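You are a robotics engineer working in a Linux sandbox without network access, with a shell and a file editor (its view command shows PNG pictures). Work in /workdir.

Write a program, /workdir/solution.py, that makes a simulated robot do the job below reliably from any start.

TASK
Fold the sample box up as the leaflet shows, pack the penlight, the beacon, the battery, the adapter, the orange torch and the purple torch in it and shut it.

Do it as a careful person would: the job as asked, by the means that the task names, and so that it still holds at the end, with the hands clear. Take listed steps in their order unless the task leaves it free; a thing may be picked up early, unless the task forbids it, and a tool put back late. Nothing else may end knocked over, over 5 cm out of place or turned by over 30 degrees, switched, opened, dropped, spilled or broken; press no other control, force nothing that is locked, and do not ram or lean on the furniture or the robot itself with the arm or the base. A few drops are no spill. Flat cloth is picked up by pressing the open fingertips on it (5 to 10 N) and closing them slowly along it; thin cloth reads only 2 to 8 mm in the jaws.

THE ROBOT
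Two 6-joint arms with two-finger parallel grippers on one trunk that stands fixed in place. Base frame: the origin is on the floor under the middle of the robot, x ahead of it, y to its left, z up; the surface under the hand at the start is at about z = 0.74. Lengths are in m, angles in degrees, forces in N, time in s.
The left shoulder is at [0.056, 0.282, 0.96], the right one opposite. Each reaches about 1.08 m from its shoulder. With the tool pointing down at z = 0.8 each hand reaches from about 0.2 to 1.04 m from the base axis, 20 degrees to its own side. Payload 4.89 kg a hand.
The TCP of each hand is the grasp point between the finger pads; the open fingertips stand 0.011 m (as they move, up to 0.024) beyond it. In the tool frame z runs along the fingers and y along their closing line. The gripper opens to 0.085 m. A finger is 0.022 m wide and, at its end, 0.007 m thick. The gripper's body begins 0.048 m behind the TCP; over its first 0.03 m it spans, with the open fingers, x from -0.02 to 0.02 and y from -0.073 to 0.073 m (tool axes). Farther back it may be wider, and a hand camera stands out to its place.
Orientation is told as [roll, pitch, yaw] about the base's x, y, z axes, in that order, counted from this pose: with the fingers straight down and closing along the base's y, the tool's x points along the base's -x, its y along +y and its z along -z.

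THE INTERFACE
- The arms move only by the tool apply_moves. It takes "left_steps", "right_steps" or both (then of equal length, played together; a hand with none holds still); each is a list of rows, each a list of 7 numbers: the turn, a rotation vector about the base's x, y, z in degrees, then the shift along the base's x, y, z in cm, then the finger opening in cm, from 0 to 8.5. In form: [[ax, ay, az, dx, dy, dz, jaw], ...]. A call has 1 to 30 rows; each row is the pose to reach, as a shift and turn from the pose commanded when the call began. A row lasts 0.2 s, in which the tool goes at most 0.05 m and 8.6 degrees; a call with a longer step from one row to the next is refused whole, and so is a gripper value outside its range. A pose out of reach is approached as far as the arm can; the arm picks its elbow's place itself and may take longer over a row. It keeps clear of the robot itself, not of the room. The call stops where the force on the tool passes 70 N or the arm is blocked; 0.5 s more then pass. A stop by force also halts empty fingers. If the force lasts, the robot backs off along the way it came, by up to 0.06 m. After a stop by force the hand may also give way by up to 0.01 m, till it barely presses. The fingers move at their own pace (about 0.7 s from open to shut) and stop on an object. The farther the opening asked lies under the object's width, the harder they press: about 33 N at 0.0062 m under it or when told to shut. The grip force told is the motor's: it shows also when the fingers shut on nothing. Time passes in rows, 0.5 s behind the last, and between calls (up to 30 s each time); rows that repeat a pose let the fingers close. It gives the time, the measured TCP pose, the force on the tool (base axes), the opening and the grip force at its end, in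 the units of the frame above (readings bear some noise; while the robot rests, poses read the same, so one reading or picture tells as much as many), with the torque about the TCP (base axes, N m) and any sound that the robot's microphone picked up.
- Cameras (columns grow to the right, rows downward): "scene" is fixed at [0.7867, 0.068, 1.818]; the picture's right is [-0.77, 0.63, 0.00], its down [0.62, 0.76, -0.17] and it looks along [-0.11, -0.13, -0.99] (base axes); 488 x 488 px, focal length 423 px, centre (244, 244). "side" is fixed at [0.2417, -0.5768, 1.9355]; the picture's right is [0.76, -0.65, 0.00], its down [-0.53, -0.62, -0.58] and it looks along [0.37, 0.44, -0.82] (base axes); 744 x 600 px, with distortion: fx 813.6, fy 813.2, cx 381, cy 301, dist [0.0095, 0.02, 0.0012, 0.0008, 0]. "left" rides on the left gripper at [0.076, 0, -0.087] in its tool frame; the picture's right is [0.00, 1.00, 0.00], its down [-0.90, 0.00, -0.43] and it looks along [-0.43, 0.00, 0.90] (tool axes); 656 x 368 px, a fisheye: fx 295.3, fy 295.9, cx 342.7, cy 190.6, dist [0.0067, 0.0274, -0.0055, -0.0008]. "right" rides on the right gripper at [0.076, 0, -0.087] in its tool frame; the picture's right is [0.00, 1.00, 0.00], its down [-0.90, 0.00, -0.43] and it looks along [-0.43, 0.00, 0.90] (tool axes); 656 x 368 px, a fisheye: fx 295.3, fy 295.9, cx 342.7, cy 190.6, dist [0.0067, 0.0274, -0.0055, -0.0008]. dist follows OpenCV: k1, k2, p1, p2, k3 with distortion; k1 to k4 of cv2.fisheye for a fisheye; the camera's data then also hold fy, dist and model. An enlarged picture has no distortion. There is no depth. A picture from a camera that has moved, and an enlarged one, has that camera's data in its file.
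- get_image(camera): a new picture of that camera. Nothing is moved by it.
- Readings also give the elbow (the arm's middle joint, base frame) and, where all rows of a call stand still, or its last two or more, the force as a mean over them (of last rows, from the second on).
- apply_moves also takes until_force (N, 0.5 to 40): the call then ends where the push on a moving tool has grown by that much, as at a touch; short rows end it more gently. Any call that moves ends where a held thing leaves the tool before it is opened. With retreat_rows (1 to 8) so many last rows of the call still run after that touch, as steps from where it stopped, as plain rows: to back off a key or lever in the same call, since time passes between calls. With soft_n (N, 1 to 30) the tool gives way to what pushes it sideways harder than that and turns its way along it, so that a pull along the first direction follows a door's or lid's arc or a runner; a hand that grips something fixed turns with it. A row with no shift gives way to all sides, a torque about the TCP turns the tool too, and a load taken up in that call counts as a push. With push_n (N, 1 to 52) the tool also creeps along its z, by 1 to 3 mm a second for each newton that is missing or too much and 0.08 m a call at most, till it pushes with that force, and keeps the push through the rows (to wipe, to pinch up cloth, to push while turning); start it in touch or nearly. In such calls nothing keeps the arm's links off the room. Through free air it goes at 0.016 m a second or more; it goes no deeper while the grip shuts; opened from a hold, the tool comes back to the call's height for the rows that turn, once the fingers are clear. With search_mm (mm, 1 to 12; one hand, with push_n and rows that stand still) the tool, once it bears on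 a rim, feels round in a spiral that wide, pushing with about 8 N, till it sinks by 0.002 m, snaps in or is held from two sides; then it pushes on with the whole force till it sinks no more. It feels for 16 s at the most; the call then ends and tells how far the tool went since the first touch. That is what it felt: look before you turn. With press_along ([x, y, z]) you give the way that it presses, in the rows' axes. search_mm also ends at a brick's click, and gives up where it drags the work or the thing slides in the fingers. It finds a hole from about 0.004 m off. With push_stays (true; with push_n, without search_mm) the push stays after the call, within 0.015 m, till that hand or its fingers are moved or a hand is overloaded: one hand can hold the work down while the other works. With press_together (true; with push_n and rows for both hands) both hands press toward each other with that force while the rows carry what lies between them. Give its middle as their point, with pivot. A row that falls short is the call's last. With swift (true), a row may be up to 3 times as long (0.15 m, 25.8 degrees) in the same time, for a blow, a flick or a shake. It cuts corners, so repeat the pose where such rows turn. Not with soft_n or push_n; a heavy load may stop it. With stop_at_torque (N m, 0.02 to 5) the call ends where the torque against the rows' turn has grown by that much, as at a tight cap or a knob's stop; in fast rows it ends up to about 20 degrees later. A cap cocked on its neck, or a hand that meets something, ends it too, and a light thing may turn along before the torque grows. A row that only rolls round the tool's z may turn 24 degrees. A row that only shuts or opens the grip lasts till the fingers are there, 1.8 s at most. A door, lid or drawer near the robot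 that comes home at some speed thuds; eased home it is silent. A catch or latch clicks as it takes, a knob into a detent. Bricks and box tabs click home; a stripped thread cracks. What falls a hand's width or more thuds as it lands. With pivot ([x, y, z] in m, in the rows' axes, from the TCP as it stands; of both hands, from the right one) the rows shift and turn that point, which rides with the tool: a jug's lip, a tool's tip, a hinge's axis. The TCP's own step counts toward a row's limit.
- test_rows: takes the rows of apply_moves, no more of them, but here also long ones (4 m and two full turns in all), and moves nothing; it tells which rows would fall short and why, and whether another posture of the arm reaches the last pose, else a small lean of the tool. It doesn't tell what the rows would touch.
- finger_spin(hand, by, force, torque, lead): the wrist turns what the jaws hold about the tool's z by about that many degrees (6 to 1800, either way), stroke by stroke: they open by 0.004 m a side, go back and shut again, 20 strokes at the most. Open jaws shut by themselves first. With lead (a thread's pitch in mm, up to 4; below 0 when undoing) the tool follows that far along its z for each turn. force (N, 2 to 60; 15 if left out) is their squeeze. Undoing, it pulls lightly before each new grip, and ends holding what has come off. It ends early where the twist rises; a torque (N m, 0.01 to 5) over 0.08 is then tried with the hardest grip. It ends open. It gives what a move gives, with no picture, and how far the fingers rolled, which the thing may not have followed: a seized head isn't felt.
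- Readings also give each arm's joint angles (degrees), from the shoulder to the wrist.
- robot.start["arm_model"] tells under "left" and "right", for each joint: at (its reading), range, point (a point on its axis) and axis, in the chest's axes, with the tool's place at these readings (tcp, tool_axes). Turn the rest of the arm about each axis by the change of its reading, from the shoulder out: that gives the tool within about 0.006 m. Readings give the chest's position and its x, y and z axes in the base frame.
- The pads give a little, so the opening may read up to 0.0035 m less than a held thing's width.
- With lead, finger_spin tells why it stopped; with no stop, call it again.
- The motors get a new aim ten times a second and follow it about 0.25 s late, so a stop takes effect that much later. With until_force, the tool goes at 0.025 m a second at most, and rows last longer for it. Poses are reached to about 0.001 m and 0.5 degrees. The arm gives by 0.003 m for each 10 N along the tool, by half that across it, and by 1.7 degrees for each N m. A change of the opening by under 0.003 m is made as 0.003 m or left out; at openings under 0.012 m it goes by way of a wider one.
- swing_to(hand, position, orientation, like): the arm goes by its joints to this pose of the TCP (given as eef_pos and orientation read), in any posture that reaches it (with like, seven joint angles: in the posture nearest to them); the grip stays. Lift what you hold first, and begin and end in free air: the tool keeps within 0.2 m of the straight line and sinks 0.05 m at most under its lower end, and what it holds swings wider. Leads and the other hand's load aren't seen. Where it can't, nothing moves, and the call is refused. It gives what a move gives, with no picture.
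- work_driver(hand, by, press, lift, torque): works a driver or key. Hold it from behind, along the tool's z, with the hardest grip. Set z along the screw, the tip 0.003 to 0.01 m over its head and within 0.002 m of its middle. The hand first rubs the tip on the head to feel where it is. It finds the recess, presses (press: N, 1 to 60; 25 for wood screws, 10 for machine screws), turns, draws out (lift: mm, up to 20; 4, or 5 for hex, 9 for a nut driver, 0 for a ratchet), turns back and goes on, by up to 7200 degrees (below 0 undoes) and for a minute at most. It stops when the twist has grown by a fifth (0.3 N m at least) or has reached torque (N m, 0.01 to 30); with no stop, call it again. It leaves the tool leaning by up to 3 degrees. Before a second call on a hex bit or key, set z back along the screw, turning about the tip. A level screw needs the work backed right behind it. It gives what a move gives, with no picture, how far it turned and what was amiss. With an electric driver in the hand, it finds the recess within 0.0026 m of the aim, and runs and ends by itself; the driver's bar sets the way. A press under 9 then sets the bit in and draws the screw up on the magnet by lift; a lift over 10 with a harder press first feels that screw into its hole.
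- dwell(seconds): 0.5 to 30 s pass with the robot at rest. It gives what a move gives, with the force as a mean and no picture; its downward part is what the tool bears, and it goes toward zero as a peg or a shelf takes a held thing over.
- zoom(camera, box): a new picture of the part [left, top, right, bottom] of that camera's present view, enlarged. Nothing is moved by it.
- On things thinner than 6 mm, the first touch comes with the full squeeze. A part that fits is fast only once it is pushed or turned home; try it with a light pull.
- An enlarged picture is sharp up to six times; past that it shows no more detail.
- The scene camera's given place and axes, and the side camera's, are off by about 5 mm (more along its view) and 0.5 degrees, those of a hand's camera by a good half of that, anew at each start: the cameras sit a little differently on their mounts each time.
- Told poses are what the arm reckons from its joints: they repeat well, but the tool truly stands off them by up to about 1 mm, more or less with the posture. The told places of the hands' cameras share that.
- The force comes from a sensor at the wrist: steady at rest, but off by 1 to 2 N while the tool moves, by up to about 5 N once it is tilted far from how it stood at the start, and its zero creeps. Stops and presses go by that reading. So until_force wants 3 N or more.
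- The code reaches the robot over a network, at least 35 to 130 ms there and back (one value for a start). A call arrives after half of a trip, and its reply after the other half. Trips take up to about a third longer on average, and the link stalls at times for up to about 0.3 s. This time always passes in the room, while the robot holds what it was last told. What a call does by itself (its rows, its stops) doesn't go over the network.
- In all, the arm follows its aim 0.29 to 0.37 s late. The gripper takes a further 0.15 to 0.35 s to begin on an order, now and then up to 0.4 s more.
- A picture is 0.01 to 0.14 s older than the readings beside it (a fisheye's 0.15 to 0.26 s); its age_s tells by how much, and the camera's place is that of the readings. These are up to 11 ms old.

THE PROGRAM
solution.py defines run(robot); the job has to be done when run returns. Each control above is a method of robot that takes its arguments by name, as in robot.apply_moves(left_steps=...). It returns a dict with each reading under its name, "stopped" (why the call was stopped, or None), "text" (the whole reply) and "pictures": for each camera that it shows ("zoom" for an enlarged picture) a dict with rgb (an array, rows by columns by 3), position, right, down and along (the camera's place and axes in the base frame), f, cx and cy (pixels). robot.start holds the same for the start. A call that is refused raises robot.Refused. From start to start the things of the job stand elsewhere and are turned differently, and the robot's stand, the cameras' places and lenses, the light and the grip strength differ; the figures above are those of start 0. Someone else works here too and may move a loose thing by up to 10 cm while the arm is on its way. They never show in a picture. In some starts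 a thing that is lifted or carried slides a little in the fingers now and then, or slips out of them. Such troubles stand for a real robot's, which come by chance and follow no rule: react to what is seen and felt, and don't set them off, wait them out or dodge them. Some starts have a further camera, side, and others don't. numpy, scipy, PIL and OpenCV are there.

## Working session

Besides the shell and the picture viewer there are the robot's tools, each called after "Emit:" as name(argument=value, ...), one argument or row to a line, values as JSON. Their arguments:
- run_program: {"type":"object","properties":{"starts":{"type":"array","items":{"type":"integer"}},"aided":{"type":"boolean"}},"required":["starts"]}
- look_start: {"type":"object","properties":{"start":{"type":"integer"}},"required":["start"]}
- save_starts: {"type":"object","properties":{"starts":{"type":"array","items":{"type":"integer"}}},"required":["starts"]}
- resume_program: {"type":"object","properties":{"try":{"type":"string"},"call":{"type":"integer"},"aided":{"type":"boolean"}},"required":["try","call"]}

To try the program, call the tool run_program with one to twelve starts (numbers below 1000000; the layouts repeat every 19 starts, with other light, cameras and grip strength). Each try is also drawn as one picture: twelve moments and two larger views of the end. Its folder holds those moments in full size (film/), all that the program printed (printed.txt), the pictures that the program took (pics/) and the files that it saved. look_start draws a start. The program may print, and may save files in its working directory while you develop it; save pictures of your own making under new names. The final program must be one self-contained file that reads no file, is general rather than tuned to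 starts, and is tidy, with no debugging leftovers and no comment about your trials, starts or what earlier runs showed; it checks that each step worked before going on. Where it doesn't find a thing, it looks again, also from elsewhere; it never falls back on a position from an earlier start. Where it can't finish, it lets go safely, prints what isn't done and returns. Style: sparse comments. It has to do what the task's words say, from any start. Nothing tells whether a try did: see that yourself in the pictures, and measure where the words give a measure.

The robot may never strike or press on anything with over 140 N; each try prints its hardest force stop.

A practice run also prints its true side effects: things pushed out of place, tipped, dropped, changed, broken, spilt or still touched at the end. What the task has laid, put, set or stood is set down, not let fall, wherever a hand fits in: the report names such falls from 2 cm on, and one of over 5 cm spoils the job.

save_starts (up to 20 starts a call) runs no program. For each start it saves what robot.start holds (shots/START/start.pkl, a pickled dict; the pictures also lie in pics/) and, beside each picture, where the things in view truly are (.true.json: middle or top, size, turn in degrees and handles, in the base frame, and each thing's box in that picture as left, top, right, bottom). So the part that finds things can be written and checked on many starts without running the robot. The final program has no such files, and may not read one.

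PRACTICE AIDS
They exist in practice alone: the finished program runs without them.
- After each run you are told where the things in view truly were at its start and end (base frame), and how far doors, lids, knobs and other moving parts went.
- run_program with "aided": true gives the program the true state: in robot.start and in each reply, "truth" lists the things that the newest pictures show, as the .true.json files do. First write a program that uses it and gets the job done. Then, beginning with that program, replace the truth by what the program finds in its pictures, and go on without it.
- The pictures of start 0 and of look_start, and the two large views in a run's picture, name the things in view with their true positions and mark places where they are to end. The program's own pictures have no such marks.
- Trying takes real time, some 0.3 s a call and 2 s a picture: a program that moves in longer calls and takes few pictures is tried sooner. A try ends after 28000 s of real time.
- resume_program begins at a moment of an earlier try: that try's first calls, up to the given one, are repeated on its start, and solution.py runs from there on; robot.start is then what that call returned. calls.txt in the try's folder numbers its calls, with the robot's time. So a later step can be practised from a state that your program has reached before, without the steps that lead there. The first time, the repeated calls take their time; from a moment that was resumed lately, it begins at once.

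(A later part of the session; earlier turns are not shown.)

Emit:
resume_program(
  try="082_start88",
  call=63,
  aided=true,
)

```text
start 88: the program ran to its end; ended at 225 s after 70 calls; force stops 0; side effects: none; picture: runs/083_start88/film.png
truly, at the start (base frame, m): sample box middle [0.833, 0.017, 0.741], turned 174.0 degrees; penlight middle [0.594, 0.262, 0.749], turned -65.0 degrees; sample box inside top [0.833, 0.015, 0.743], turned 174.0 degrees; beacon middle [0.857, 0.293, 0.753], turned -135.0 degrees; battery middle [0.67, 0.259, 0.748], turned 176.0 degrees; adapter middle [1.003, -0.288, 0.751], turned 92.0 degrees; torch middle [0.606, -0.407, 0.751], turned -13.0 degrees; torch middle [0.864, -0.373, 0.751], turned -27.0 degrees; sample box right front ear middle [0.734, 0.145, 0.741], turned to -0.0 degrees (shut 90.0, open 0.0); sample box right side middle [0.723, 0.028, 0.741], turned to 0.0 degrees (shut 90.0, open 0.0); sample box right lid wing middle [0.71, -0.202, 0.741], turned to 0.0 degrees (shut 90.0, open 0.0); sample box right back ear middle [0.711, -0.087, 0.741], turned to 0.0 degrees (shut 90.0, open 0.0); sample box lid middle [0.811, -0.209, 0.741], turned to 0.0 degrees (shut 90.0, open 0.0); sample box front wall middle [0.845, 0.133, 0.741], turned to -0.0 degrees (shut 90.0, open 0.0); sample box lid flap middle [0.8, -0.315, 0.741], turned to 0.0 degrees (shut 90.0, open 0.0); sample box wall top middle [0.847, 0.16, 0.741], turned to -0.0 degrees (shut 90.0, open 0.0)
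truly, at the end (base frame, m): sample box middle [0.739, 0.069, 0.741], turned 175.0 degrees; penlight middle [0.638, 0.341, 0.749], turned -109.0 degrees; sample box inside top [0.738, 0.067, 0.743], turned 175.0 degrees; beacon middle [0.857, 0.293, 0.753], turned -135.0 degrees; battery middle [0.69, 0.305, 0.748], turned 175.0 degrees; adapter middle [0.975, -0.341, 0.751], turned 90.0 degrees; torch middle [0.606, -0.407, 0.751], turned -13.0 degrees; torch middle [0.864, -0.373, 0.751], turned -27.0 degrees; sample box inner wall middle [0.755, 0.24, 0.742], turned to 0.0 degrees (shut 90.0, open 0.0); sample box wall top middle [0.752, 0.212, 0.742], turned to -0.0 degrees (shut 90.0, open 0.0); sample box lid flap middle [0.707, -0.263, 0.741], turned to 0.0 degrees (shut 90.0, open 0.0); sample box front wall middle [0.75, 0.185, 0.742], turned to 0.0 degrees (shut 90.0, open 0.0); sample box right front ear middle [0.639, 0.196, 0.742], turned to 0.3 degrees (shut 90.0, open 0.0); sample box left front ear middle [0.86, 0.175, 0.742], turned to -0.0 degrees (shut 90.0, open 0.0); sample box lid middle [0.717, -0.158, 0.742], turned to -0.0 degrees (shut 90.0, open 0.0); sample box right lid wing middle [0.616, -0.151, 0.742], turned to 0.2 degrees (shut 90.0, open 0.0)
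truly, parts that move: sample box right front ear turns from 90 (shut) to 0 (open) degrees: -0 at the start, -0 to 0.3 on the way, 0.3 at the end; sample box right side turns from 90 (shut) to 0 (open) degrees: 0 at the start, 0 to 0.4 on the way, 0.4 at the end; sample box right lid wing turns from 90 (shut) to 0 (open) degrees: 0 at the start, 0 to 0.2 on the way, 0.2 at the end; sample box right back ear turns from 90 (shut) to 0 (open) degrees: 0 at the start, 0 to 1.1 on the way, 1.1 at the end; sample box lid turns from 90 (shut) to 0 (open) degrees: 0 at the start, -0.1 to 0 on the way, -0 at the end; sample box front wall turns from 90 (shut) to 0 (open) degrees: -0 at the start, -0 to 0.1 on the way, 0 at the end; sample box lid flap turns from 90 (shut) to 0 (open) degrees: 0 at the start, 0 to 0 on the way, 0 at the end; sample box wall top turns from 90 (shut) to 0 (open) degrees: -0 at the start, -0 to -0 on the way, -0 at the end
done
```

```bash
cd /workdir/dev; python3 lg.py 083 1 | cut -c1-150 | head -48; python3 lg.py 083 | cut -c1-150 | tail -12
```

```text
##### 083_start88
[63 101s] == 1
[64 105s] r 15 tip [-19.4 400.6 240.2] f [0.3 0.2 -0.1]
[68 107s] locate [834.2 16.3 174.3] err [1.3 0.6] m918 c2
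[69 111s] l 10 tip [-262.7 -221.1 129.2] f [-0.2 -1. 0.2] j43
[71 112s] found penlight [601.6 269.5] err [-0.4 -1.5] size [121.7 19.5] slant 0.33 doubt 0.8
[72 114s] l 8 tip [-256.1 -229.7 35.1] f [0.4 -0.4 0.1] j43
[73 117s] l 8 tip [-256.1 -229.6 5.4] f [-0.2 -0.1 -0.3] j43 until_force
[74 118s] l 2 tip [-256.1 -229.6 3.9] f [-0.1 -0.1 0. ] j18
[74 118s] picked penlight left w17.5
[75 121s] l 6 tip [-228.6 -302.7 33.6] f [-0.3 -0.3 -0.6] j18
[76 123s] l 8 tip [-228.8 -302.4 3.9] f [-0.5 -0.9 0.1] j18 until_force
[77 124s] l 2 tip [-228.8 -302.4 4.2] f [-0.6 -0.7 -0.2] j26
[78 126s] l 4 tip [-228.4 -302.4 63.9] f [-0.3 -0.4 -1. ] j26
[78 126s] set it True dz 0.1 w26.5
[78 126s] relocated penlight [636. 340.]
[79 130s] l 15 tip [-20.4 -300.1 179.7] f [-0.6 -0.5 -0.3]
[83 132s] locate [834.3 16.3 174.3] err [1.3 0.5] m918 c3
[84 137s] r 15 tip [212.1 290.4 130.9] f [-0. 0.8 0.4] j58
[87 140s] r 5 tip [281.6 263.7 133.2] f [-1.4 0.9 -0.1] j58
[89 141s] found adapter [1075. -275.] err [-0. -3.] size [40.4 32.8] slant 0.45 doubt 3.6
[90 146s] r 15 tip [266. 267. 67.7] f [-0.5 0.7 0.7]
[91 148s] r 8 tip [280.2 263.4 41.6] f [-1. -0.1 0.2] until_force
[92 150s] r 7 tip [280.1 263.8 27.9] f [-0.3 0.5 0.6] until_force
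[93 151s] r 5 tip [280.1 263.8 27.8] f [-1.1 0.8 3.5] push
[94 155s] r 15 tip [210.9 270.9 28. ] f [0.6 -0.2 2.5] push
[95 157s] r 6 tip [264.5 266.7 65.4] f [-0.3 -0.3 -0.9]
[95 157s] slot PULLED True adapter [1005. -275.]
[96 161s] r 17 tip [203. 272.1 130. ] f [-0.8 0.3 0.4] j59
[98 162s] found adapter [1003.4 -275.5] err [-0.6 -3.5] size [43.4 32.8] slant 0.37 doubt 1.2
[99 164s] r 5 tip [200.6 272.8 40.2] f [-0.4 0.8 -0.2] j59
[100 166s] r 8 tip [200.5 272.7 10.2] f [0.1 0.3 0.4] j59 until_force
[101 168s] r 2 tip [201.1 272.5 7.8] f [-1.2 0.2 0. ] j36
[101 168s] picked adapter right w36.0
[102 170s] r 6 tip [176.3 343.8 38.2] f [-0.3 -0.3 -0.6] j36
[103 172s] r 8 tip [176.4 344.3 8. ] f [0.2 0.1 1.3] j36 until_force
[104 174s] r 2 tip [176.3 344.4 8.7] f [0.4 0.3 0.7] j45
[105 175s] r 4 tip [176.5 344.4 68.6] f [-0.3 -0.3 -0.2] j45
[105 175s] set it True dz -0.2 w44.7
[105 175s] relocated adapter [972. -344.]
[106 179s] r 15 tip [-19.5 399.7 240.1] f [0.1 0.5 -0.2]
[110 181s] locate [834.4 16.2 174.3] err [1.5 0.6] m912 c4
[111 186s] l 13 tip [0.2 59.7 18.5] f [-0.9 -0.8 -1.1] j50
[112 188s] l 6 tip [-0.3 59.7 3. ] f [-0.8 -0.5 0.9] j50 until_force
[113 190s] l 5 tip [-0.2 59.4 2.7] f [-4.6 -2.7 14.8] j51 push
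[114 196s] l 25 tip [-112.6 16.7 -9.4] f [4. 1.2 8.8] j55 push
[115 196s] STOP  3 (left hand): the held thing left the tool
[115 196s] l 5 tip [-115.6 15.7 28.6] f [-0.1 -0.7 0. ] j50
[98 162s] found adapter [1003.4 -275.5] err [-0.6 -3.5] size [43.4 32.8] slant 0.37 doubt 1.2
[101 168s] picked adapter right w36.0
[105 175s] set it True dz -0.2 w44.7
[105 175s] relocated adapter [972. -344.]
[110 181s] locate [834.4 16.2 174.3] err [1.5 0.6] m912 c4
[115 196s] STOP  3 (left hand): the held thing left the tool
[116 199s] slid [-100. 50.]
[122 206s] locate [756.1 58.8 174.6] err [1.1 0.1] m940 c2
[127 218s] STOP  3 (left hand): the held thing left the tool
[128 219s] slid [-20. 10.]
[133 225s] locate [739.8 68. 174.6] err [0.9 0.9] m918 c5
[133 225s] done
```

```bash
cd /workdir; ls; cd dev; ls; wc -l *.py
```

```text
__pycache__
dev
dev_bak_054
dev_bak_069
dev_bak_074
dev_bak_077
dev_bak_079
dev_bak_082
pics
runs
shots
solution.py
start0
tmp
a_geo.py
b.sh
b_vis.py
br.py
build.py
c_items.py
d_arm.py
e1.py
e10.py
e11.py
e12.py
e13.py
e14.py
e15.py
e2.py
e3.py
e4.py
e5.py
e6.py
e7.py
e8.py
e9.py
e_bench.py
ed.py
f_carry.py
f_pack.py
fl.sh
g_fold.py
h_run.py
lg.py
lib.py
m.py
mk.sh
one.py
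prim.py
t1.py
t10.py
t11.py
t12.py
t13.py
t14.py
t15.py
t16.py
t2.py
t3.py
t4.py
t5.py
t6.py
t7.py
t8.py
t9.py
tr.py
x1.py
x2.py
x3.py
x4.py
x5.py
x6.py
z_dbg.py
   182 a_geo.py
   164 b_vis.py
    38 br.py
    14 build.py
    86 c_items.py
   171 d_arm.py
    21 e1.py
    16 e10.py
    19 e11.py
    16 e12.py
    17 e13.py
    30 e14.py
    34 e15.py
    29 e2.py
    19 e3.py
    16 e4.py
     3 e5.py
    17 e6.py
    15 e7.py
    15 e8.py
    10 e9.py
   176 e_bench.py
     4 ed.py
   309 f_carry.py
   111 f_pack.py
   351 g_fold.py
    66 h_run.py
    28 lg.py
    94 lib.py
    15 m.py
     4 one.py
   227 prim.py
    21 t1.py
    19 t10.py
    11 t11.py
    12 t12.py
    18 t13.py
    19 t14.py
    10 t15.py
    30 t16.py
    19 t2.py
    22 t3.py
    18 t4.py
    21 t5.py
    14 t6.py
     9 t7.py
    16 t8.py
    14 t9.py
    25 tr.py
    19 x1.py
    29 x2.py
    13 x3.py
    29 x4.py
     6 x5.py
     7 x6.py
   120 z_dbg.py
  2838 total
```

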